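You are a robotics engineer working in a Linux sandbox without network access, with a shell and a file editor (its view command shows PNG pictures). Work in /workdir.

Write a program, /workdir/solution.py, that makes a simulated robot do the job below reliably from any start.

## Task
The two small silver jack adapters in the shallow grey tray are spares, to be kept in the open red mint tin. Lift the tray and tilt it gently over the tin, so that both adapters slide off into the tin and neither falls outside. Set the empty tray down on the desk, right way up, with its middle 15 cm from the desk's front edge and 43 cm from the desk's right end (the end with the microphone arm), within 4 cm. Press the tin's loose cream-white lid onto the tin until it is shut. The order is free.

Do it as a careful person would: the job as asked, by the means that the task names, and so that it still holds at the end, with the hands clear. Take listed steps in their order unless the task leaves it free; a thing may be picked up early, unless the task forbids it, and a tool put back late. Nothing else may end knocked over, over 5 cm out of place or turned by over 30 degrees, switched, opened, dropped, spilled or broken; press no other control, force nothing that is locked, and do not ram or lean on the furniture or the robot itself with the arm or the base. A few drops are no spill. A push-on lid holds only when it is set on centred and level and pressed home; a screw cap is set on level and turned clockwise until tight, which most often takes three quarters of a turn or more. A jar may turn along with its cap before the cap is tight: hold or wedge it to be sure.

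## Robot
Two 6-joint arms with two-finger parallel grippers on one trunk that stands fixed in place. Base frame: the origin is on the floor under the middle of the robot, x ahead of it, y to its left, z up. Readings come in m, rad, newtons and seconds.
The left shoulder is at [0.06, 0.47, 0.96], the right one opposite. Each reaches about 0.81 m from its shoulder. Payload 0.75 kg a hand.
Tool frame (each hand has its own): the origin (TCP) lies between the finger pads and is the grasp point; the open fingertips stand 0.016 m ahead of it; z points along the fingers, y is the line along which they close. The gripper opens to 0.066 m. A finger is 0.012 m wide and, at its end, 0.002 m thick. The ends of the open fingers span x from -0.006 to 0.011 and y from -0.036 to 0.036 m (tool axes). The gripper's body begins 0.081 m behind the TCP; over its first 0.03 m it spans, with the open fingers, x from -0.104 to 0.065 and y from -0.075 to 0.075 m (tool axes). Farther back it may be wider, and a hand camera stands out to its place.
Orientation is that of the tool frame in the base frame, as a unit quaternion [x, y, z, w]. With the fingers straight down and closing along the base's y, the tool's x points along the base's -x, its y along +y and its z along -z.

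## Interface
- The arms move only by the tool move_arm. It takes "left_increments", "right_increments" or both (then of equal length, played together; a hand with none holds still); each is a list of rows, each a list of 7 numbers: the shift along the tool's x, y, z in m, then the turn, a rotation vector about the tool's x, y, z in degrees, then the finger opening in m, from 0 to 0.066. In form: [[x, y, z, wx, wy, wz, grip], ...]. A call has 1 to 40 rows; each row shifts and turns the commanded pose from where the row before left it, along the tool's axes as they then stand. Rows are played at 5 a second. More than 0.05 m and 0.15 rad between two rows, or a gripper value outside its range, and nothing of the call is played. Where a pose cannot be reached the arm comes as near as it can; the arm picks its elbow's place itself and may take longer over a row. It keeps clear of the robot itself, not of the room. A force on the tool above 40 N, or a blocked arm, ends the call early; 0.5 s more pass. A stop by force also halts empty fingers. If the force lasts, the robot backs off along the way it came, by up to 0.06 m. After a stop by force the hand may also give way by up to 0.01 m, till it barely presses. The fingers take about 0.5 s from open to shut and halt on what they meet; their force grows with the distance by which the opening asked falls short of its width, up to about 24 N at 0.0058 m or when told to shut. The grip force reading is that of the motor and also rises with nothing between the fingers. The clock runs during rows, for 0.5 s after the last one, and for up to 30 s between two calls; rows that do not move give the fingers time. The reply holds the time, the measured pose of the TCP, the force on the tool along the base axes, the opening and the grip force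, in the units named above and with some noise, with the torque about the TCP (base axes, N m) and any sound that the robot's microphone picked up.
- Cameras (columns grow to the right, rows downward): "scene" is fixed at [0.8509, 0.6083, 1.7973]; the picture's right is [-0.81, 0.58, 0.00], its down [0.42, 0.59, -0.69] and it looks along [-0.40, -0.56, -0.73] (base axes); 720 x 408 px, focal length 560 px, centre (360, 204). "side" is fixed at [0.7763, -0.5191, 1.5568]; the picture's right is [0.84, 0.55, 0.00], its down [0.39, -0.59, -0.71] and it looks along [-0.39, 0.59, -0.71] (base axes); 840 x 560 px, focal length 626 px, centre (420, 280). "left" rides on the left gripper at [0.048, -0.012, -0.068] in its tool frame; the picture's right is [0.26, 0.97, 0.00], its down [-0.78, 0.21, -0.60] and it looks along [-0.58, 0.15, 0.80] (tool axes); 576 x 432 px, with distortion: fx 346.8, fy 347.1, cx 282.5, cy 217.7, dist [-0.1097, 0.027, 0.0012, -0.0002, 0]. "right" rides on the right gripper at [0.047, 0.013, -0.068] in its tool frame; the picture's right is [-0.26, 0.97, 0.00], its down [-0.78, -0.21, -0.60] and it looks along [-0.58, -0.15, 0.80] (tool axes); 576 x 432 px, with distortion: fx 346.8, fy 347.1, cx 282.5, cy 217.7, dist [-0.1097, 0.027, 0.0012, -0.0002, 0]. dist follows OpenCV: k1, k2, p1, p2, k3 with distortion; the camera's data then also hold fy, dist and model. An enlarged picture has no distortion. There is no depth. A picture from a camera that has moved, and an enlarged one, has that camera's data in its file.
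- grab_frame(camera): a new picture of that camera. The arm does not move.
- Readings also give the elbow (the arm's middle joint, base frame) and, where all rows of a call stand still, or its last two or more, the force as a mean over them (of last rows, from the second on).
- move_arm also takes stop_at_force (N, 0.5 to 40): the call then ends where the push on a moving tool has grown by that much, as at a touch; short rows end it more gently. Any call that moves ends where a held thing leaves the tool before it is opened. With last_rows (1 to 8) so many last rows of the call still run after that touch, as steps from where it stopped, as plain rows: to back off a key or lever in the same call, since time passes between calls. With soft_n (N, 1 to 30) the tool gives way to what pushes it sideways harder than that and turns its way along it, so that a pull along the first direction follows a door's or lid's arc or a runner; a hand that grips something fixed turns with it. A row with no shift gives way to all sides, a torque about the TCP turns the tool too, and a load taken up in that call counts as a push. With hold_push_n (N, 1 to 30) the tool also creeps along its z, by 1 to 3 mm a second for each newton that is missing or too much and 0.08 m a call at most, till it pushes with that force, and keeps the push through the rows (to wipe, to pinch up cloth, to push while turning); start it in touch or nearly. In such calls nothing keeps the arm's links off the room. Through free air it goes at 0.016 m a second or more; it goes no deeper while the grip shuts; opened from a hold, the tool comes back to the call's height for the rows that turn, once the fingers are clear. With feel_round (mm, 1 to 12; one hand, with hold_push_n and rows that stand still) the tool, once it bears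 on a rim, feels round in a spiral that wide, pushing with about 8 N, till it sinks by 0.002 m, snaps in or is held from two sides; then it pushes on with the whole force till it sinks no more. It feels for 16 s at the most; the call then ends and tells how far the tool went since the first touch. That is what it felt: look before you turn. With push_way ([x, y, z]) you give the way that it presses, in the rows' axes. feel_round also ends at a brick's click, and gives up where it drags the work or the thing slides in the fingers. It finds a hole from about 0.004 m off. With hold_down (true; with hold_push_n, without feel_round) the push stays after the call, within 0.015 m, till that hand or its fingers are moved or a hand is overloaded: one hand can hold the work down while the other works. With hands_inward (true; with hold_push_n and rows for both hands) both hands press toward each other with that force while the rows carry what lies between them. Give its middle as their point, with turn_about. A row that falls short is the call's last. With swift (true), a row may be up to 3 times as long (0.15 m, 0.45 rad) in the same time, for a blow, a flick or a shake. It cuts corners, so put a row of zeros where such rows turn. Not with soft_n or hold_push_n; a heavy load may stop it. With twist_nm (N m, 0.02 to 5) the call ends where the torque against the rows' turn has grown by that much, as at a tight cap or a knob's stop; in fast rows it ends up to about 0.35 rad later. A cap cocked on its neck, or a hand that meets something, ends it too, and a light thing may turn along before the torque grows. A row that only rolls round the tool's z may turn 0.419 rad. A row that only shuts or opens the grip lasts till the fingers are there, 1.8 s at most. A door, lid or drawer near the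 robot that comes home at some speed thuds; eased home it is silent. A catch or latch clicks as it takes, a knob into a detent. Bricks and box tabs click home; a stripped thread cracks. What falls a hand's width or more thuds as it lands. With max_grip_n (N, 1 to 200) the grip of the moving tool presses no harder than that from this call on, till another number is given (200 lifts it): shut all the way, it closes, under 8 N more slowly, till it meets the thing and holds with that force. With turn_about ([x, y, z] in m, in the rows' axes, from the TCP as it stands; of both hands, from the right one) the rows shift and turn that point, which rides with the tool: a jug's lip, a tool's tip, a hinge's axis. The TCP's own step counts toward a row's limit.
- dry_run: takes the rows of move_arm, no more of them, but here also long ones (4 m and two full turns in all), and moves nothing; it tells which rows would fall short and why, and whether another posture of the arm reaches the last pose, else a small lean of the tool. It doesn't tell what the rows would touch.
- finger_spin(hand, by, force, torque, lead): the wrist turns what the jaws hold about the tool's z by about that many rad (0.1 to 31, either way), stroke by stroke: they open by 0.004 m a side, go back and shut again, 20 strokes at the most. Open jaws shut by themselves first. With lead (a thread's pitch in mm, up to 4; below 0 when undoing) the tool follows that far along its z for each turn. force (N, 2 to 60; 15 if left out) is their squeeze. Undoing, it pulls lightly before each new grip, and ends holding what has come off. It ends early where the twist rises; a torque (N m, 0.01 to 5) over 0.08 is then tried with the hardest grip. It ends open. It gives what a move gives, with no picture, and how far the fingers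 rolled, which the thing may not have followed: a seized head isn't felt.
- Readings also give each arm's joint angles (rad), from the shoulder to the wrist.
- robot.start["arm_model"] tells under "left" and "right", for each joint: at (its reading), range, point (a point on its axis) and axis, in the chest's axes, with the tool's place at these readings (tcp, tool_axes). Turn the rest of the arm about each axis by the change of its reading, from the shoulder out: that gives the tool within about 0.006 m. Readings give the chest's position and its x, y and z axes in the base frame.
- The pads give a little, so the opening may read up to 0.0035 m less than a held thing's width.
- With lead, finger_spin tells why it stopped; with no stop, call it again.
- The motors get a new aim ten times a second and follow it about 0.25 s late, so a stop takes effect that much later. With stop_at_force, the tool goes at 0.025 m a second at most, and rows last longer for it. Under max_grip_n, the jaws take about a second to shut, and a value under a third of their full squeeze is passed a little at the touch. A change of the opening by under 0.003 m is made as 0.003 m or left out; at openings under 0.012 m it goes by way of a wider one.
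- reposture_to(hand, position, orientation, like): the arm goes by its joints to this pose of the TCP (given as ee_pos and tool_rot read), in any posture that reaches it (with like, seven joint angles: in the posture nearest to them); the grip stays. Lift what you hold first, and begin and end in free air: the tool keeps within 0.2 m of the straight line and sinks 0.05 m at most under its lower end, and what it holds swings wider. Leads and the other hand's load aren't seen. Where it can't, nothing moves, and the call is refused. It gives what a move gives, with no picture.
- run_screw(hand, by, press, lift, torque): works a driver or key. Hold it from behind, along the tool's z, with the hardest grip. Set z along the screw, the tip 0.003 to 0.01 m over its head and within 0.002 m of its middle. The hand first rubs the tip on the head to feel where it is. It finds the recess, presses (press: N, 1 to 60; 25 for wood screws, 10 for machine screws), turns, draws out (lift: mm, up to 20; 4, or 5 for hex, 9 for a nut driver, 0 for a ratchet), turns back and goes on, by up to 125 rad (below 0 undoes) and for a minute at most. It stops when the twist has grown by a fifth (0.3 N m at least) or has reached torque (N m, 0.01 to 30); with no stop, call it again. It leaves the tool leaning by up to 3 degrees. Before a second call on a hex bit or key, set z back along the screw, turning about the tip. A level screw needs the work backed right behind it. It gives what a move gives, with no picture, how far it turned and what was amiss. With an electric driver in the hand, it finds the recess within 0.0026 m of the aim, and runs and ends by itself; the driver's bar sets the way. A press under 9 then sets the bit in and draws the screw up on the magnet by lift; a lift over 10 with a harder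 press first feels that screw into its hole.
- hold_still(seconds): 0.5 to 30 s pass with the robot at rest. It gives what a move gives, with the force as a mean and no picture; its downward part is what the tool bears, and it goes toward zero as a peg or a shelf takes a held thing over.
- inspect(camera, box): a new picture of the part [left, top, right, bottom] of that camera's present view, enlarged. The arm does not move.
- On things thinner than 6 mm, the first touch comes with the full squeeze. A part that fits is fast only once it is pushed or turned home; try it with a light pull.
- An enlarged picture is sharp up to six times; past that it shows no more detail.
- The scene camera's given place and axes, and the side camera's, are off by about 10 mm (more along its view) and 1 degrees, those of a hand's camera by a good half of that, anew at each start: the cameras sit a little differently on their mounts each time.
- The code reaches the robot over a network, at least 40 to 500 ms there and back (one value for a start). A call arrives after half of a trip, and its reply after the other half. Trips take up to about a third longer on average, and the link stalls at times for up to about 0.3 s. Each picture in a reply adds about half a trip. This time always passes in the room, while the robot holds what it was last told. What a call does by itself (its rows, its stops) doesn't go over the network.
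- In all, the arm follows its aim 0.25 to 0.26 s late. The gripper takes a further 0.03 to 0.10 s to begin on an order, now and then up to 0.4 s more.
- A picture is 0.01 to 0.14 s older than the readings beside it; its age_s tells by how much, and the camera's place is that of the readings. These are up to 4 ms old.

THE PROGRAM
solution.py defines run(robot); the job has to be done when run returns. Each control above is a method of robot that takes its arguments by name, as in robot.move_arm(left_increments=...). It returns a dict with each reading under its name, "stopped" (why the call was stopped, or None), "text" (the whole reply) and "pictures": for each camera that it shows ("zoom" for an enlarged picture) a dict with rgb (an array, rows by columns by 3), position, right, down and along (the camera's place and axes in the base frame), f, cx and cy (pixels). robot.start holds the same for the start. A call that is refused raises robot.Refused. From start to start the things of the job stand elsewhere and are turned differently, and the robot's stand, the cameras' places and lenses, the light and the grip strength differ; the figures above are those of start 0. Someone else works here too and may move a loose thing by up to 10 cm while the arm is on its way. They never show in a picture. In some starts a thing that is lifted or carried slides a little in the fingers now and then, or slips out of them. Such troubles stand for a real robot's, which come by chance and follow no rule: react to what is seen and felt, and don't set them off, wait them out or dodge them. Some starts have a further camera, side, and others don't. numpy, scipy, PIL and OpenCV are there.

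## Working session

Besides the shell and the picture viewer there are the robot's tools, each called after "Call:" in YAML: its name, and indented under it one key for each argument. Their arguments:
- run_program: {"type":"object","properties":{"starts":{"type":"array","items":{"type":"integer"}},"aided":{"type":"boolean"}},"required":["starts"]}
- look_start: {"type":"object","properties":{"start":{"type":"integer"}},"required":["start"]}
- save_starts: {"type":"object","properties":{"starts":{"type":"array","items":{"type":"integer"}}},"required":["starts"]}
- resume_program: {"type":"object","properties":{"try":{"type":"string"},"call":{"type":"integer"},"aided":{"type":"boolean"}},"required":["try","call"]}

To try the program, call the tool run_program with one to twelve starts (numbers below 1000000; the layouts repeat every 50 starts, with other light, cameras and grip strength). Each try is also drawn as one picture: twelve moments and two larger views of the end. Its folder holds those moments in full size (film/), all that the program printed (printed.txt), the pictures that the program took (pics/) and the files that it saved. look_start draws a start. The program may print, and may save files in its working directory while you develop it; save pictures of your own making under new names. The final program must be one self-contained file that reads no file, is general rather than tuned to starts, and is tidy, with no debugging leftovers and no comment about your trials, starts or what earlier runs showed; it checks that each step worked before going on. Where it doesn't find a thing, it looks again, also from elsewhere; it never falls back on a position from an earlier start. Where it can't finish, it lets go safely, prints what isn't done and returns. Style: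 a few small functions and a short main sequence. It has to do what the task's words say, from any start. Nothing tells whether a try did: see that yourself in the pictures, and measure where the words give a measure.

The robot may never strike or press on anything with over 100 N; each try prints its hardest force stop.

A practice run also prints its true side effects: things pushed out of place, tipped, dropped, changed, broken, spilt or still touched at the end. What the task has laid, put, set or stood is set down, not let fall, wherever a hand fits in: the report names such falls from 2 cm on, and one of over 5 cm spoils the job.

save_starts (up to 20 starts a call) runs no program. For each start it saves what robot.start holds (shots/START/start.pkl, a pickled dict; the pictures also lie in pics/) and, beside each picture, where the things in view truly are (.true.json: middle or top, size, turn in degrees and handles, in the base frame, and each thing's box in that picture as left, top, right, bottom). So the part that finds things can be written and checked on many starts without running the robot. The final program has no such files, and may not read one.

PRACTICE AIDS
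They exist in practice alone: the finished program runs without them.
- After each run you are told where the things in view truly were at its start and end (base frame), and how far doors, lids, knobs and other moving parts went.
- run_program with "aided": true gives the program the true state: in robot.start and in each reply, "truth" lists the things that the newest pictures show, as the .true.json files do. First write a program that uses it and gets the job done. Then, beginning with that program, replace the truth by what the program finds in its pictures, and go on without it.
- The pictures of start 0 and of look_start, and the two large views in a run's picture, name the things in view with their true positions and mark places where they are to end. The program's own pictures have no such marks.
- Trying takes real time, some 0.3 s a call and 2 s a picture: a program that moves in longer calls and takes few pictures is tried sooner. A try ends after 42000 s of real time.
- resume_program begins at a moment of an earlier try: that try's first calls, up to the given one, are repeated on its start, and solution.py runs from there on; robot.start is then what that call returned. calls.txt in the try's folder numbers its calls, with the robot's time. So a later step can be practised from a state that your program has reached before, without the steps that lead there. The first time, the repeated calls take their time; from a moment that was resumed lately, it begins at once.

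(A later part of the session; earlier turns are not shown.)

Call:
run_program:
  starts: [392,393,394,395,396,397,398,399,400,401,402,403]

```text
start 392: the program ran to its end; ended at 544 s after 347 calls; force stops 0; side effects: none; picture: runs/095_start392/film.png
truly, at the start (base frame, m): badge blank tray middle [0.45, -0.13, 0.807], turned -90.0 degrees; mint tin middle [0.535, 0.026, 0.835], turned -103.0 degrees; jack adapter middle [0.45, -0.146, 0.809], turned -90.0 degrees; jack adapter middle [0.459, -0.121, 0.809], turned -90.0 degrees; studio desk top [0.47, 0.04, 0.8], turned -90.0 degrees; microphone boom middle [0.472, -0.286, 1.223], turned to 45.0 degrees (shut -5.0, open 45.0); mint tin lid middle [0.45, 0.15, 0.806], turned -90.0 degrees; headphones middle [0.471, 0.395, 0.842], turned -70.0 degrees
truly, at the end (base frame, m): badge blank tray middle [0.423, -0.242, 0.807], turned -113.0 degrees; mint tin middle [0.539, 0.021, 0.835], turned -104.0 degrees; jack adapter middle [0.527, 0.022, 0.808], turned 84.0 degrees; jack adapter middle [0.544, 0.016, 0.808], turned 107.0 degrees; studio desk top [0.47, 0.04, 0.8], turned -90.0 degrees; headphones middle [0.471, 0.395, 0.842], turned -70.0 degrees; microphone arm middle [0.345, -0.579, 0.965], turned to -20.0 degrees (shut -20.0, open 80.0); left control key middle [0.317, 0.286, 0.678], slid to -0.0 (shut 0.0, open 0.002); left alt key middle [0.317, 0.257, 0.678], slid to -0.0 (shut 0.0, open 0.002); microphone boom middle [0.472, -0.286, 1.223], turned to 45.0 degrees (shut -5.0, open 45.0); function key middle [0.317, 0.232, 0.678], slid to -0.0 (shut 0.0, open 0.002); left shift key middle [0.341, 0.285, 0.678], slid to -0.0 (shut 0.0, open 0.002); z key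 middle [0.341, 0.26, 0.678], slid to -0.0 (shut 0.0, open 0.002); x key middle [0.341, 0.24, 0.678], slid to -0.0 (shut 0.0, open 0.002); c key middle [0.341, 0.221, 0.678], slid to -0.0 (shut 0.0, open 0.002); computer mouse middle [0.39, -0.43, 0.679], turned -98.0 degrees
truly, parts that move: microphone boom turns from -5 (shut) to 45 (open) degrees: 45 at the start, 45 to 45 on the way, 45 at the end; microphone arm turns from -20 (shut) to 80 (open) degrees: -20 at the start, -20 to -20 on the way, -20 at the end; left arrow key slides from 0 (shut) to 2 (open) mm: -0 at the start, -0 to -0 on the way, -0 at the end; right arrow key slides from 0 (shut) to 2 (open) mm: -0 at the start, -0 to -0 on the way, -0 at the end; function key slides from 0 (shut) to 2 (open) mm: -0 at the start, -0 to -0 on the way, -0 at the end; left alt key slides from 0 (shut) to 2 (open) mm: -0 at the start, -0 to -0 on the way, -0 at the end; space bar slides from 0 (shut) to 2 (open) mm: -0 at the start, -0 to -0 on the way, -0 at the end; x key slides from 0 (shut) to 2 (open) mm: -0 at the start, -0 to -0 on the way, -0 at the end
Trouble: the tin is not seen where it should be.
The job is done.

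start 393: the program ran to its end; ended at 612 s after 453 calls; force stops 0; side effects: none; picture: runs/095_start393/film.png
truly, at the start (base frame, m): badge blank tray middle [0.5, -0.13, 0.807], turned -90.0 degrees; mint tin middle [0.424, 0.034, 0.835], turned 104.0 degrees; jack adapter middle [0.5, -0.146, 0.809], turned -90.0 degrees; jack adapter middle [0.509, -0.121, 0.809], turned -90.0 degrees; studio desk top [0.52, 0.04, 0.8], turned -90.0 degrees; microphone boom middle [0.522, -0.286, 1.223], turned to 45.0 degrees (shut -5.0, open 45.0); mint tin lid middle [0.5, 0.15, 0.806], turned -90.0 degrees; headphones middle [0.521, 0.395, 0.842], turned -70.0 degrees
truly, at the end (base frame, m): badge blank tray middle [0.49, -0.249, 0.807], turned -115.0 degrees; mint tin middle [0.433, 0.029, 0.835], turned 106.0 degrees; jack adapter middle [0.436, 0.037, 0.808], turned 135.0 degrees; jack adapter middle [0.422, 0.026, 0.808], turned 114.0 degrees; studio desk top [0.52, 0.04, 0.8], turned -90.0 degrees; headphones middle [0.521, 0.395, 0.842], turned -70.0 degrees; microphone arm middle [0.395, -0.579, 0.965], turned to -20.0 degrees (shut -20.0, open 80.0); mint tin lid middle [0.433, 0.029, 0.876], turned -76.0 degrees; microphone boom middle [0.522, -0.286, 1.223], turned to 45.0 degrees (shut -5.0, open 45.0); computer mouse middle [0.44, -0.43, 0.679], turned -98.0 degrees; right arrow key middle [0.367, -0.041, 0.678], slid to -0.0 (shut 0.0, open 0.002); down arrow key middle [0.367, -0.022, 0.678], slid to -0.0 (shut 0.0, open 0.002); up arrow key middle [0.387, -0.022, 0.678], slid to -0.0 (shut 0.0, open 0.002); headphone lead middle [0.495, 0.573, 0.808]; computer keyboard middle [0.409, 0.12, 0.667], turned -90.0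 degrees
truly, parts that move: microphone boom turns from -5 (shut) to 45 (open) degrees: 45 at the start, 45 to 45 on the way, 45 at the end; microphone arm turns from -20 (shut) to 80 (open) degrees: -20 at the start, -20 to -20 on the way, -20 at the end; function key slides from 0 (shut) to 2 (open) mm: -0 at the start, -0 to -0 on the way, -0 at the end; left alt key slides from 0 (shut) to 2 (open) mm: -0 at the start, -0 to -0 on the way, -0 at the end; space bar slides from 0 (shut) to 2 (open) mm: -0 at the start, -0 to -0 on the way, -0 at the end; left control key slides from 0 (shut) to 2 (open) mm: -0 at the start, -0 to -0 on the way, -0 at the end; right alt key slides from 0 (shut) to 2 (open) mm: -0 at the start, -0 to -0 on the way, -0 at the end; right control key slides from 0 (shut) to 2 (open) mm: -0 at the start, -0 to -0 on the way, -0 at the end
Trouble: the right arm has stopped in row 2 (right hand): the held thing left the tool; the commanded pose is now the measured one.
Trouble: the right arm has stopped in row 6 (right hand): the held thing left the tool; the commanded pose is now the measured one.
The job is done.

start 394: the program ran to its end; ended at 484 s after 325 calls; force stops 0; side effects: none; picture: runs/095_start394/film.png
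truly, at the start (base frame, m): badge blank tray middle [0.4, -0.13, 0.807], turned -90.0 degrees; mint tin middle [0.483, 0.118, 0.835], turned 94.0 degrees; jack adapter middle [0.4, -0.146, 0.809], turned -90.0 degrees; jack adapter middle [0.409, -0.121, 0.809], turned -90.0 degrees; studio desk top [0.42, 0.04, 0.8], turned -90.0 degrees; microphone boom middle [0.422, -0.286, 1.223], turned to 45.0 degrees (shut -5.0, open 45.0); mint tin lid middle [0.4, 0.15, 0.806], turned -90.0 degrees; gate pedal footswitch middle [0.566, -0.142, 0.847], slid to -0.0 (shut 0.0, open 0.004); headphones middle [0.421, 0.395, 0.842], turned -70.0 degrees; chorus pedal footswitch middle [0.596, -0.067, 0.847], slid to -0.0 (shut 0.0, open 0.004); preamp power switch middle [0.632, -0.239, 0.911], turned to 38.0 degrees (shut 0.0, open 38.0)
truly, at the end (base frame, m): badge blank tray middle [0.375, -0.249, 0.807], turned -113.0 degrees; mint tin middle [0.488, 0.115, 0.835], turned 92.0 degrees; jack adapter middle [0.474, 0.12, 0.808], turned 95.0 degrees; jack adapter middle [0.491, 0.12, 0.808], turned 118.0 degrees; studio desk top [0.42, 0.04, 0.8], turned -90.0 degrees; headphones middle [0.421, 0.395, 0.842], turned -70.0 degrees; microphone arm middle [0.295, -0.579, 0.965], turned to -20.0 degrees (shut -20.0, open 80.0); microphone boom middle [0.422, -0.286, 1.223], turned to 45.0 degrees (shut -5.0, open 45.0); mint tin lid middle [0.488, 0.115, 0.876], turned -87.0 degrees; space bar middle [0.267, 0.16, 0.678], slid to -0.0 (shut 0.0, open 0.002); right arrow key middle [0.267, -0.041, 0.678], slid to -0.0 (shut 0.0, open 0.002); headphone lead middle [0.395, 0.573, 0.808]; gate pedal footswitch middle [0.566, -0.142, 0.847], slid to -0.0 (shut 0.0, open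 0.004); down arrow key middle [0.267, -0.022, 0.678], slid to -0.0 (shut 0.0, open 0.002); computer keyboard middle [0.309, 0.12, 0.667], turned -90.0 degrees; right alt key middle [0.267, 0.084, 0.678], slid to -0.0 (shut 0.0, open 0.002)
truly, parts that move: microphone boom turns from -5 (shut) to 45 (open) degrees: 45 at the start, 45 to 45 on the way, 45 at the end; gate pedal footswitch slides from 0 (shut) to 4 (open) mm: -0 at the start, -0 to -0 on the way, -0 at the end; chorus pedal footswitch slides from 0 (shut) to 4 (open) mm: -0 at the start, -0 to -0 on the way, -0 at the end; preamp power switch turns from 0 (shut) to 38 (open) degrees: 38 at the start, 38 to 38 on the way, 38 at the end; microphone arm turns from -20 (shut) to 80 (open) degrees: -20 at the start, -20 to -20 on the way, -20 at the end; monitor controller mono switch turns from 0 (shut) to 38 (open) degrees: -0 at the start, -0 to -0 on the way, -0 at the end; function key slides from 0 (shut) to 2 (open) mm: -0 at the start, -0 to -0 on the way, -0 at the end; space bar slides from 0 (shut) to 2 (open) mm: -0 at the start, -0 to -0 on the way, -0 at the end
The job is done.

start 395: the program ran to its end; ended at 493 s after 331 calls; force stops 0; side effects: none; picture: runs/095_start395/film.png
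truly, at the start (base frame, m): badge blank tray middle [0.45, -0.13, 0.807], turned -90.0 degrees; mint tin middle [0.556, -0.031, 0.835], turned 62.0 degrees; jack adapter middle [0.45, -0.146, 0.809], turned -90.0 degrees; jack adapter middle [0.459, -0.121, 0.809], turned -90.0 degrees; studio desk top [0.47, 0.04, 0.8], turned -90.0 degrees; microphone boom middle [0.472, -0.286, 1.223], turned to 45.0 degrees (shut -5.0, open 45.0); mint tin lid middle [0.45, 0.15, 0.806], turned -90.0 degrees; headphones middle [0.471, 0.394, 0.842], turned -70.0 degrees
truly, at the end (base frame, m): badge blank tray middle [0.424, -0.237, 0.807], turned -115.0 degrees; mint tin middle [0.561, -0.027, 0.835], turned 62.0 degrees; jack adapter middle [0.571, -0.033, 0.808], turned 70.0 degrees; jack adapter middle [0.552, -0.024, 0.808], turned 57.0 degrees; studio desk top [0.47, 0.04, 0.8], turned -90.0 degrees; headphones middle [0.471, 0.394, 0.842], turned -70.0 degrees; microphone arm middle [0.344, -0.579, 0.965], turned to -20.0 degrees (shut -20.0, open 80.0); microphone boom middle [0.472, -0.286, 1.223], turned to 45.0 degrees (shut -5.0, open 45.0); computer mouse middle [0.39, -0.43, 0.679], turned -98.0 degrees; headphone lead middle [0.446, 0.573, 0.808]; computer keyboard middle [0.359, 0.12, 0.667], turned -90.0 degrees; mint tin lid middle [0.561, -0.027, 0.876], turned -117.0 degrees; gate pedal footswitch middle [0.616, -0.142, 0.847], slid to -0.0 (shut 0.0, open 0.004)
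truly, parts that move: microphone boom turns from -5 (shut) to 45 (open) degrees: 45 at the start, 45 to 45 on the way, 45 at the end; microphone arm turns from -20 (shut) to 80 (open) degrees: -20 at the start, -20 to -20 on the way, -20 at the end; right arrow key slides from 0 (shut) to 2 (open) mm: -0 at the start, -0 to -0 on the way, -0 at the end; function key slides from 0 (shut) to 2 (open) mm: -0 at the start, -0 to -0 on the way, -0 at the end; left alt key slides from 0 (shut) to 2 (open) mm: -0 at the start, -0 to -0 on the way, -0 at the end; space bar slides from 0 (shut) to 2 (open) mm: -0 at the start, -0 to -0 on the way, -0 at the end; left control key slides from 0 (shut) to 2 (open) mm: -0 at the start, -0 to -0 on the way, -0 at the end; left shift key slides from 0 (shut) to 2 (open) mm: -0 at the start, -0 to -0 on the way, -0 at the end
The job is done.

start 396: the program ran to its end; ended at 587 s after 400 calls; force stops 0; side effects: none; picture: runs/095_start396/film.png
truly, at the start (base frame, m): badge blank tray middle [0.45, -0.08, 0.807], turned -90.0 degrees; mint tin middle [0.529, 0.141, 0.835], turned -70.0 degrees; jack adapter middle [0.45, -0.096, 0.809], turned -90.0 degrees; jack adapter middle [0.459, -0.071, 0.809], turned -90.0 degrees; studio desk top [0.47, 0.09, 0.8], turned -90.0 degrees; microphone boom middle [0.472, -0.236, 1.223], turned to 45.0 degrees (shut -5.0, open 45.0); mint tin lid middle [0.45, 0.2, 0.806], turned -90.0 degrees; gate pedal footswitch middle [0.616, -0.092, 0.847], slid to -0.0 (shut 0.0, open 0.004)
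truly, at the end (base frame, m): badge blank tray middle [0.43, -0.205, 0.807], turned -115.0 degrees; mint tin middle [0.534, 0.142, 0.835], turned -70.0 degrees; jack adapter middle [0.545, 0.146, 0.808], turned 105.0 degrees; jack adapter middle [0.529, 0.138, 0.808], turned 83.0 degrees; studio desk top [0.47, 0.09, 0.8], turned -90.0 degrees; microphone arm middle [0.344, -0.529, 0.965], turned to -20.0 degrees (shut -20.0, open 80.0); headphones middle [0.471, 0.444, 0.842], turned -70.0 degrees; computer mouse middle [0.39, -0.38, 0.679], turned -98.0 degrees; microphone boom middle [0.472, -0.236, 1.223], turned to 45.0 degrees (shut -5.0, open 45.0); mint tin lid middle [0.534, 0.142, 0.876], turned -70.0 degrees; computer keyboard middle [0.359, 0.17, 0.667], turned -90.0 degrees; vocal microphone lead middle [0.498, -0.558, 0.824]; headphone lead middle [0.446, 0.623, 0.808]
truly, parts that move: microphone boom turns from -5 (shut) to 45 (open) degrees: 45 at the start, 45 to 45 on the way, 45 at the end; gate pedal footswitch slides from 0 (shut) to 4 (open) mm: -0 at the start, -0 to -0 on the way, -0 at the end; microphone arm turns from -20 (shut) to 80 (open) degrees: -20 at the start, -20 to -20 on the way, -20 at the end; space bar slides from 0 (shut) to 2 (open) mm: -0 at the start, -0 to -0 on the way, -0 at the end; n key slides from 0 (shut) to 2 (open) mm: -0 at the start, -0 to -0 on the way, -0 at the end; m key slides from 0 (shut) to 2 (open) mm: -0 at the start, -0 to -0 on the way, -0 at the end; b key slides from 0 (shut) to 2 (open) mm: -0 at the start, -0 to -0 on the way, -0 at the end; comma key slides from 0 (shut) to 2 (open) mm: -0 at the start, -0 to -0 on the way, -0 at the end
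Trouble: the tin is not seen where it should be.
Trouble: the right arm has stopped in row 1 (right hand): the held thing left the tool; the commanded pose is now the measured one.
The job is done.

start 397: the program ran to its end; ended at 449 s after 382 calls; force stops 1, the hardest at 40 N; side effects: none; picture: runs/095_start397/film.png
truly, at the start (base frame, m): badge blank tray middle [0.45, -0.13, 0.807], turned -90.0 degrees; mint tin middle [0.401, 0.032, 0.835], turned -177.0 degrees; jack adapter middle [0.45, -0.146, 0.809], turned -90.0 degrees; jack adapter middle [0.459, -0.121, 0.809], turned -90.0 degrees; studio desk top [0.47, 0.04, 0.8], turned -90.0 degrees; microphone boom middle [0.472, -0.286, 1.223], turned to 45.0 degrees (shut -5.0, open 45.0); mint tin lid middle [0.45, 0.15, 0.806], turned -90.0 degrees; headphones middle [0.471, 0.394, 0.842], turned -70.0 degrees; gate pedal footswitch middle [0.616, -0.142, 0.847], slid to -0.0 (shut 0.0, open 0.004)
truly, at the end (base frame, m): badge blank tray middle [0.439, -0.244, 0.807], turned -115.0 degrees; mint tin middle [0.401, 0.028, 0.835], turned -177.0 degrees; jack adapter middle [0.4, 0.03, 0.808], turned 160.0 degrees; jack adapter middle [0.396, 0.011, 0.808], turned -177.0 degrees; studio desk top [0.47, 0.04, 0.8], turned -90.0 degrees; headphones middle [0.471, 0.394, 0.842], turned -70.0 degrees; microphone arm middle [0.344, -0.579, 0.965], turned to -20.0 degrees (shut -20.0, open 80.0); mint tin lid middle [0.401, 0.028, 0.876], turned 3.0 degrees; microphone boom middle [0.472, -0.286, 1.223], turned to 45.0 degrees (shut -5.0, open 45.0); computer mouse middle [0.39, -0.43, 0.679], turned -98.0 degrees; headphone lead middle [0.446, 0.573, 0.808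]; computer keyboard middle [0.359, 0.12, 0.667], turned -90.0 degrees; gate pedal footswitch middle [0.616, -0.142, 0.847], slid to -0.0 (shut 0.0, open 0.004)
truly, parts that move: microphone boom turns from -5 (shut) to 45 (open) degrees: 45 at the start, 45 to 45 on the way, 45 at the end; gate pedal footswitch slides from 0 (shut) to 4 (open) mm: -0 at the start, -0 to -0 on the way, -0 at the end; microphone arm turns from -20 (shut) to 80 (open) degrees: -20 at the start, -20 to -20 on the way, -20 at the end; function key slides from 0 (shut) to 2 (open) mm: -0 at the start, -0 to -0 on the way, -0 at the end; left alt key slides from 0 (shut) to 2 (open) mm: -0 at the start, -0 to -0 on the way, -0 at the end; space bar slides from 0 (shut) to 2 (open) mm: -0 at the start, -0 to -0 on the way, -0 at the end; left control key slides from 0 (shut) to 2 (open) mm: -0 at the start, -0 to -0 on the way, -0 at the end; left shift key slides from 0 (shut) to 2 (open) mm: -0 at the start, -0 to -0 on the way, -0 at the end
Trouble: the lid is not heard to snap home.
The job is done.

start 398: the program ran to its end; ended at 916 s after 517 calls; force stops 0; side effects: none; picture: runs/095_start398/film.png
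truly, at the start (base frame, m): badge blank tray middle [0.45, -0.13, 0.807], turned -90.0 degrees; mint tin middle [0.557, 0.135, 0.835], turned 78.0 degrees; jack adapter middle [0.45, -0.146, 0.809], turned -90.0 degrees; jack adapter middle [0.459, -0.121, 0.809], turned -90.0 degrees; studio desk top [0.47, 0.04, 0.8], turned -90.0 degrees; microphone boom middle [0.472, -0.286, 1.223], turned to 45.0 degrees (shut -5.0, open 45.0); mint tin lid middle [0.45, 0.15, 0.806], turned -90.0 degrees; headphones middle [0.471, 0.394, 0.842], turned -70.0 degrees; gate pedal footswitch middle [0.616, -0.142, 0.847], slid to -0.0 (shut 0.0, open 0.004)
truly, at the end (base frame, m): badge blank tray middle [0.43, -0.253, 0.807], turned -111.0 degrees; mint tin middle [0.565, 0.136, 0.835], turned 92.0 degrees; jack adapter middle [0.551, 0.137, 0.808], turned 94.0 degrees; jack adapter middle [0.563, 0.141, 0.808], turned 91.0 degrees; studio desk top [0.47, 0.04, 0.8], turned -90.0 degrees; headphones middle [0.471, 0.394, 0.842], turned -70.0 degrees; microphone arm middle [0.344, -0.579, 0.965], turned to -20.0 degrees (shut -20.0, open 80.0); microphone boom middle [0.472, -0.286, 1.223], turned to 45.0 degrees (shut -5.0, open 45.0); computer mouse middle [0.39, -0.43, 0.679], turned -98.0 degrees; mint tin lid middle [0.565, 0.136, 0.876], turned -90.0 degrees; right arrow key middle [0.317, -0.041, 0.678], slid to -0.0 (shut 0.0, open 0.002); headphone lead middle [0.446, 0.573, 0.808]; down arrow key middle [0.317, -0.022, 0.678], slid to -0.0 (shut 0.0, open 0.002); computer keyboard middle [0.359, 0.12, 0.667], turned -90.0 degrees; left arrow key middle [0.317, -0.002, 0.678], slid to -0.0 (shut 0.0, open 0.002); gate pedal footswitch middle [0.616, -0.142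, 0.847], slid to -0.0 (shut 0.0, open 0.004)
truly, parts that move: microphone boom turns from -5 (shut) to 45 (open) degrees: 45 at the start, 45 to 45 on the way, 45 at the end; gate pedal footswitch slides from 0 (shut) to 4 (open) mm: -0 at the start, -0 to -0 on the way, -0 at the end; microphone arm turns from -20 (shut) to 80 (open) degrees: -20 at the start, -20 to -20 on the way, -20 at the end; right arrow key slides from 0 (shut) to 2 (open) mm: -0 at the start, -0 to -0 on the way, -0 at the end; down arrow key slides from 0 (shut) to 2 (open) mm: -0 at the start, -0 to -0 on the way, -0 at the end; function key slides from 0 (shut) to 2 (open) mm: -0 at the start, -0 to -0 on the way, -0 at the end; c key slides from 0 (shut) to 2 (open) mm: -0 at the start, -0 to -0 on the way, -0 at the end; v key slides from 0 (shut) to 2 (open) mm: -0 at the start, -0 to -0 on the way, -0 at the end
Trouble: the right arm has stopped in row 7 (right hand): the held thing left the tool; the commanded pose is now the measured one.
Trouble: the tin is not seen where it should be.
Trouble: the right arm has stopped in row 4 (right hand): the held thing left the tool; the commanded pose is now the measured one.
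The job is done.

start 399: the program ran to its end; ended at 566 s after 286 calls; force stops 0; side effects: red tin was pushed out of place; arm boom was changed; picture: runs/095_start399/film.png
truly, at the start (base frame, m): badge blank tray middle [0.4, -0.08, 0.807], turned -90.0 degrees; mint tin middle [0.486, 0.18, 0.835], turned -89.0 degrees; jack adapter middle [0.4, -0.096, 0.809], turned -90.0 degrees; jack adapter middle [0.409, -0.071, 0.809], turned -90.0 degrees; studio desk top [0.42, 0.09, 0.8], turned -90.0 degrees; microphone arm middle [0.295, -0.529, 0.965], turned to -20.0 degrees (shut -20.0, open 80.0); microphone boom middle [0.422, -0.236, 1.223], turned to 45.0 degrees (shut -5.0, open 45.0); mint tin lid middle [0.4, 0.2, 0.806], turned -90.0 degrees; vocal microphone lead middle [0.448, -0.558, 0.824]; headphones middle [0.421, 0.445, 0.842], turned -70.0 degrees; preamp test tone button middle [0.642, -0.454, 0.905], slid to -0.0 (shut 0.0, open 0.002); vocal microphone lead plug middle [0.631, -0.575, 0.903], turned -90.0 degrees; preamp low cut dial middle [0.636, -0.399, 0.903], turned to 0.0 degrees (shut 0.0, open 100.0); preamp gain knob middle [0.635, -0.334, 0.905], turned to 0.0 degrees (shut 0.0, open 270.0)
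truly, at the end (base frame, m): badge blank tray middle [0.379, -0.203, 0.807], turned -116.0 degrees; mint tin middle [0.433, 0.003, 0.835], turned -96.0 degrees; jack adapter middle [0.371, -0.212, 0.808], turned -115.0 degrees; jack adapter middle [0.391, -0.194, 0.808], turned -116.0 degrees; studio desk top [0.42, 0.09, 0.8], turned -90.0 degrees; headphones middle [0.421, 0.445, 0.842], turned -70.0 degrees; microphone boom middle [0.424, -0.229, 1.108], turned to 19.1 degrees (shut -5.0, open 45.0); mint tin lid middle [0.4, 0.2, 0.806], turned -90.0 degrees; microphone arm middle [0.295, -0.529, 0.965], turned to -20.0 degrees (shut -20.0, open 80.0); space bar middle [0.267, 0.21, 0.678], slid to -0.0 (shut 0.0, open 0.002); computer mouse middle [0.34, -0.38, 0.679], turned -98.0 degrees; right alt key middle [0.267, 0.134, 0.678], slid to -0.0 (shut 0.0, open 0.002); computer keyboard middle [0.309, 0.17, 0.667], turned -90.0 degrees; right control key middle [0.267, 0.104, 0.678], slid to -0.0 (shut 0.0, open 0.002); vocal microphone lead middle [0.448, -0.558, 0.824]; left arrow key middle [0.267, 0.048, 0.678], slid to -0.0 (shut 0.0, open 0.002)
truly, parts that move: microphone arm turns from -20 (shut) to 80 (open) degrees: -20 at the start, -20 to -11.6 on the way, -20 at the end; microphone boom turns from -5 (shut) to 45 (open) degrees: 45 at the start, 19.1 to 45 on the way, 19.1 at the end; preamp test tone button slides from 0 (shut) to 2 (open) mm: -0 at the start, -0 to -0 on the way, -0 at the end; preamp low cut dial turns from 0 (shut) to 100 (open) degrees: 0 at the start, 0 to 0 on the way, 0 at the end; preamp gain knob turns from 0 (shut) to 270 (open) degrees: 0 at the start, 0 to 0 on the way, 0 at the end; up arrow key slides from 0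 (shut) to 2 (open) mm: -0 at the start, -0 to -0 on the way, -0 at the end; down arrow key slides from 0 (shut) to 2 (open) mm: -0 at the start, -0 to -0 on the way, -0 at the end; chorus pedal footswitch slides from 0 (shut) to 4 (open) mm: -0 at the start, -0 to -0 on the way, -0 at the end
Trouble: the right arm has stopped in row 12 (right hand): the arm was blocked (forearm on something outside); the commanded pose is now the measured one.
Trouble: the right arm has stopped in row 12 (right hand): the arm was blocked (forearm on something outside); the commanded pose is now the measured one.
Trouble: the right arm has stopped in row 12 (right hand): the arm was blocked (hand on something outside); the commanded pose is now the measured one.
Trouble: the right arm has stopped in row 12 (right hand): the arm was blocked (forearm on something outside); the commanded pose is now the measured one.
Trouble: the right arm has stopped in row 12 (right hand): the arm was blocked (hand on something outside); the commanded pose is now the measured one.
Trouble: the right arm has stopped in row 13 (right hand): the arm was blocked (hand on something outside); the commanded pose is now the measured one.
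Trouble: the right arm has stopped in row 13 (right hand): the arm was blocked (hand on something outside); the commanded pose is now the measured one.
Trouble: the right arm has stopped in row 13 (right hand): the arm was blocked (hand on something outside); the commanded pose is now the measured one.
Trouble: the right arm has stopped in row 13 (right hand): the arm was blocked (hand on something outside); the commanded pose is now the measured one.
Trouble: the right arm has stopped in row 13 (right hand): the arm was blocked (hand on something outside); the commanded pose is now the measured one.
Not done: pouring the adapters into the tin, setting the tray down at its goal, shutting the tin, putting the tin back with its lid shut.

start 400: the program ran to its end; ended at 691 s after 430 calls; force stops 0; side effects: none; picture: runs/095_start400/film.png
truly, at the start (base frame, m): badge blank tray middle [0.5, -0.18, 0.807], turned -90.0 degrees; mint tin middle [0.623, 0.044, 0.835], turned 93.0 degrees; jack adapter middle [0.5, -0.196, 0.809], turned -90.0 degrees; jack adapter middle [0.509, -0.171, 0.809], turned -90.0 degrees; studio desk top [0.52, -0.01, 0.8], turned -90.0 degrees; microphone boom middle [0.522, -0.336, 1.223], turned to 45.0 degrees (shut -5.0, open 45.0); mint tin lid middle [0.5, 0.1, 0.806], turned -90.0 degrees; headphones middle [0.521, 0.345, 0.842], turned -70.0 degrees
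truly, at the end (base frame, m): badge blank tray middle [0.484, -0.305, 0.807], turned -110.0 degrees; mint tin middle [0.604, 0.064, 0.835], turned 101.0 degrees; jack adapter middle [0.594, 0.058, 0.808], turned 115.0 degrees; jack adapter middle [0.619, 0.061, 0.808], turned 94.0 degrees; studio desk top [0.52, -0.01, 0.8], turned -90.0 degrees; headphones middle [0.521, 0.345, 0.842], turned -70.0 degrees; right arrow key middle [0.367, -0.091, 0.678], slid to -0.0 (shut 0.0, open 0.002); microphone arm middle [0.395, -0.629, 0.965], turned to -20.0 degrees (shut -20.0, open 80.0); down arrow key middle [0.367, -0.072, 0.678], slid to -0.0 (shut 0.0, open 0.002); microphone boom middle [0.522, -0.336, 1.223], turned to 45.0 degrees (shut -5.0, open 45.0); headphone lead middle [0.495, 0.523, 0.808]; up arrow key middle [0.387, -0.072, 0.678], slid to -0.0 (shut 0.0, open 0.002); left arrow key middle [0.367, -0.052, 0.678], slid to -0.0 (shut 0.0, open 0.002); computer mouse middle [0.44, -0.48, 0.679], turned -98.0 degrees; right control key middle [0.367, 0.004, 0.678], slid to -0.0 (shut 0.0, open 0.002); right shift key middle [0.391, -0.006, 0.678], slid to -0.0 (shut 0.0, open 0.002)
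truly, parts that move: microphone boom turns from -5 (shut) to 45 (open) degrees: 45 at the start, 45 to 45 on the way, 45 at the end; right arrow key slides from 0 (shut) to 2 (open) mm: -0 at the start, -0 to -0 on the way, -0 at the end; left alt key slides from 0 (shut) to 2 (open) mm: -0 at the start, -0 to -0 on the way, -0 at the end; function key slides from 0 (shut) to 2 (open) mm: -0 at the start, -0 to -0 on the way, -0 at the end; left control key slides from 0 (shut) to 2 (open) mm: -0 at the start, -0 to -0 on the way, -0 at the end; space bar slides from 0 (shut) to 2 (open) mm: -0 at the start, -0 to -0 on the way, -0 at the end; right alt key slides from 0 (shut) to 2 (open) mm: -0 at the start, -0 to -0 on the way, -0 at the end; slash key slides from 0 (shut) to 2 (open) mm: -0 at the start, -0 to -0 on the way, -0 at the end
Trouble: the right arm has stopped in row 5 (right hand): the held thing left the tool; the commanded pose is now the measured one.
The job is done.

start 401: the program ran to its end; ended at 470 s after 332 calls; force stops 0; side effects: none; picture: runs/095_start401/film.png
truly, at the start (base frame, m): badge blank tray middle [0.5, -0.13, 0.807], turned -90.0 degrees; mint tin middle [0.579, 0.003, 0.835], turned 19.0 degrees; jack adapter middle [0.5, -0.146, 0.809], turned -90.0 degrees; jack adapter middle [0.509, -0.121, 0.809], turned -90.0 degrees; studio desk top [0.52, 0.04, 0.8], turned -90.0 degrees; microphone boom middle [0.522, -0.286, 1.223], turned to 45.0 degrees (shut -5.0, open 45.0); mint tin lid middle [0.5, 0.15, 0.806], turned -90.0 degrees
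truly, at the end (base frame, m): badge blank tray middle [0.49, -0.252, 0.807], turned -114.0 degrees; mint tin middle [0.573, 0.002, 0.835], turned 33.0 degrees; jack adapter middle [0.584, -0.003, 0.808], turned 48.0 degrees; jack adapter middle [0.566, 0.007, 0.808], turned 25.0 degrees; studio desk top [0.52, 0.04, 0.8], turned -90.0 degrees; headphones middle [0.521, 0.394, 0.842], turned -70.0 degrees; microphone arm middle [0.394, -0.579, 0.965], turned to -20.0 degrees (shut -20.0, open 80.0); computer mouse middle [0.44, -0.43, 0.679], turned -98.0 degrees; microphone boom middle [0.522, -0.286, 1.223], turned to 45.0 degrees (shut -5.0, open 45.0); right arrow key middle [0.367, -0.041, 0.678], slid to -0.0 (shut 0.0, open 0.002); computer keyboard middle [0.409, 0.12, 0.667], turned -90.0 degrees; headphone lead middle [0.496, 0.573, 0.808]
truly, parts that move: microphone boom turns from -5 (shut) to 45 (open) degrees: 45 at the start, 45 to 45 on the way, 45 at the end; microphone arm turns from -20 (shut) to 80 (open) degrees: -20 at the start, -20 to -20 on the way, -20 at the end; function key slides from 0 (shut) to 2 (open) mm: -0 at the start, -0 to -0 on the way, -0 at the end; space bar slides from 0 (shut) to 2 (open) mm: -0 at the start, -0 to -0 on the way, -0 at the end; left alt key slides from 0 (shut) to 2 (open) mm: -0 at the start, -0 to -0 on the way, -0 at the end; left control key slides from 0 (shut) to 2 (open) mm: -0 at the start, -0 to -0 on the way, -0 at the end; right alt key slides from 0 (shut) to 2 (open) mm: -0 at the start, -0 to -0 on the way, -0 at the end; slash key slides from 0 (shut) to 2 (open) mm: -0 at the start, -0 to -0 on the way, -0 at the end
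The job is done.

start 402: the program ran to its end; ended at 484 s after 363 calls; force stops 0; side effects: none; picture: runs/095_start402/film.png
truly, at the start (base frame, m): badge blank tray middle [0.4, -0.18, 0.807], turned -90.0 degrees; mint tin middle [0.509, 0.019, 0.835], turned 78.0 degrees; jack adapter middle [0.4, -0.196, 0.809], turned -90.0 degrees; jack adapter middle [0.409, -0.171, 0.809], turned -90.0 degrees; studio desk top [0.42, -0.01, 0.8], turned -90.0 degrees; microphone boom middle [0.422, -0.336, 1.223], turned to 45.0 degrees (shut -5.0, open 45.0); mint tin lid middle [0.4, 0.1, 0.806], turned -90.0 degrees; headphones middle [0.421, 0.344, 0.842], turned -70.0 degrees; gate pedal footswitch middle [0.566, -0.192, 0.847], slid to -0.0 (shut 0.0, open 0.004); preamp power switch middle [0.632, -0.29, 0.911], turned to 38.0 degrees (shut 0.0, open 38.0); chorus pedal footswitch middle [0.596, -0.117, 0.847], slid to -0.0 (shut 0.0, open 0.004); preamp phantom switch middle [0.632, -0.335, 0.902], turned to -0.0 degrees (shut 0.0, open 38.0); pick box lid middle [0.62, -0.035, 0.849], turned -78.0 degrees
truly, at the end (base frame, m): badge blank tray middle [0.384, -0.303, 0.807], turned -117.0 degrees; mint tin middle [0.513, 0.024, 0.835], turned 78.0 degrees; jack adapter middle [0.516, 0.035, 0.808], turned 26.0 degrees; jack adapter middle [0.513, 0.015, 0.808], turned 38.0 degrees; studio desk top [0.42, -0.01, 0.8], turned -90.0 degrees; headphones middle [0.421, 0.344, 0.842], turned -70.0 degrees; microphone boom middle [0.422, -0.336, 1.223], turned to 45.0 degrees (shut -5.0, open 45.0); headphone lead middle [0.396, 0.523, 0.808]; right arrow key middle [0.267, -0.091, 0.678], slid to -0.0 (shut 0.0, open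 0.002); microphone arm middle [0.294, -0.629, 0.965], turned to -20.0 degrees (shut -20.0, open 80.0); down arrow key middle [0.267, -0.072, 0.678], slid to -0.0 (shut 0.0, open 0.002); left arrow key middle [0.267, -0.052, 0.678], slid to -0.0 (shut 0.0, open 0.002); gate pedal footswitch middle [0.566, -0.192, 0.847], slid to -0.0 (shut 0.0, open 0.004); mint tin lid middle [0.513, 0.024, 0.876], turned -102.0 degrees; right control key middle [0.267, 0.004, 0.678], slid to -0.0 (shut 0.0, open 0.002); preamp power switch middle [0.632, -0.29, 0.911], turned to 38.0 degrees (shut 0.0, open 38.0)
truly, parts that move: microphone boom turns from -5 (shut) to 45 (open) degrees: 45 at the start, 45 to 45 on the way, 45 at the end; gate pedal footswitch slides from 0 (shut) to 4 (open) mm: -0 at the start, -0 to -0 on the way, -0 at the end; preamp power switch turns from 0 (shut) to 38 (open) degrees: 38 at the start, 38 to 38 on the way, 38 at the end; chorus pedal footswitch slides from 0 (shut) to 4 (open) mm: -0 at the start, -0 to -0 on the way, -0 at the end; preamp phantom switch turns from 0 (shut) to 38 (open) degrees: -0 at the start, -0 to -0 on the way, -0 at the end; microphone arm turns from -20 (shut) to 80 (open) degrees: -20 at the start, -20 to -20 on the way, -20 at the end; monitor controller mono switch turns from 0 (shut) to 38 (open) degrees: -0 at the start, -0 to -0 on the way, -0 at the end; left alt key slides from 0 (shut) to 2 (open) mm: -0 at the start, -0 to -0 on the way, -0 at the end
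The job is done.

start 403: the program ran to its end; ended at 380 s after 314 calls; force stops 0; side effects: none; picture: runs/095_start403/film.png
truly, at the start (base frame, m): badge blank tray middle [0.45, -0.13, 0.807], turned -90.0 degrees; mint tin middle [0.351, 0.049, 0.835], turned 151.0 degrees; jack adapter middle [0.45, -0.146, 0.809], turned -90.0 degrees; jack adapter middle [0.459, -0.121, 0.809], turned -90.0 degrees; studio desk top [0.47, 0.04, 0.8], turned -90.0 degrees; microphone boom middle [0.472, -0.286, 1.223], turned to 45.0 degrees (shut -5.0, open 45.0); mint tin lid middle [0.45, 0.15, 0.806], turned -90.0 degrees; headphones middle [0.471, 0.394, 0.842], turned -70.0 degrees
truly, at the end (base frame, m): badge blank tray middle [0.435, -0.265, 0.807], turned -122.0 degrees; mint tin middle [0.358, 0.05, 0.835], turned 151.0 degrees; jack adapter middle [0.364, 0.062, 0.808], turned 145.0 degrees; jack adapter middle [0.352, 0.047, 0.808], turned 138.0 degrees; studio desk top [0.47, 0.04, 0.8], turned -90.0 degrees; headphones middle [0.471, 0.394, 0.842], turned -70.0 degrees; mint tin lid middle [0.358, 0.05, 0.876], turned -28.0 degrees; microphone arm middle [0.344, -0.579, 0.965], turned to -20.0 degrees (shut -20.0, open 80.0); microphone boom middle [0.472, -0.286, 1.223], turned to 45.0 degrees (shut -5.0, open 45.0); computer mouse middle [0.39, -0.43, 0.679], turned -98.0 degrees; right arrow key middle [0.317, -0.041, 0.678], slid to -0.0 (shut 0.0, open 0.002); down arrow key middle [0.317, -0.022, 0.678], slid to -0.0 (shut 0.0, open 0.002); up arrow key middle [0.337, -0.022, 0.678], slid to -0.0 (shut 0.0, open 0.002); right alt key middle [0.317, 0.084, 0.678], slid to -0.0 (shut 0.0, open 0.002); computer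 keyboard middle [0.359, 0.12, 0.667], turned -90.0 degrees; left arrow key middle [0.317, -0.002, 0.678], slid to -0.0 (shut 0.0, open 0.002)
truly, parts that move: microphone boom turns from -5 (shut) to 45 (open) degrees: 45 at the start, 45 to 45 on the way, 45 at the end; microphone arm turns from -20 (shut) to 80 (open) degrees: -20 at the start, -20 to -20 on the way, -20 at the end; right arrow key slides from 0 (shut) to 2 (open) mm: -0 at the start, -0 to -0 on the way, -0 at the end; function key slides from 0 (shut) to 2 (open) mm: -0 at the start, -0 to -0 on the way, -0 at the end; left alt key slides from 0 (shut) to 2 (open) mm: -0 at the start, -0 to -0 on the way, -0 at the end; space bar slides from 0 (shut) to 2 (open) mm: -0 at the start, -0 to -0 on the way, -0 at the end; left control key slides from 0 (shut) to 2 (open) mm: -0 at the start, -0 to -0 on the way, -0 at the end; right alt key slides from 0 (shut) to 2 (open) mm: -0 at the start, -0 to -0 on the way, -0 at the end
The job is done.
```

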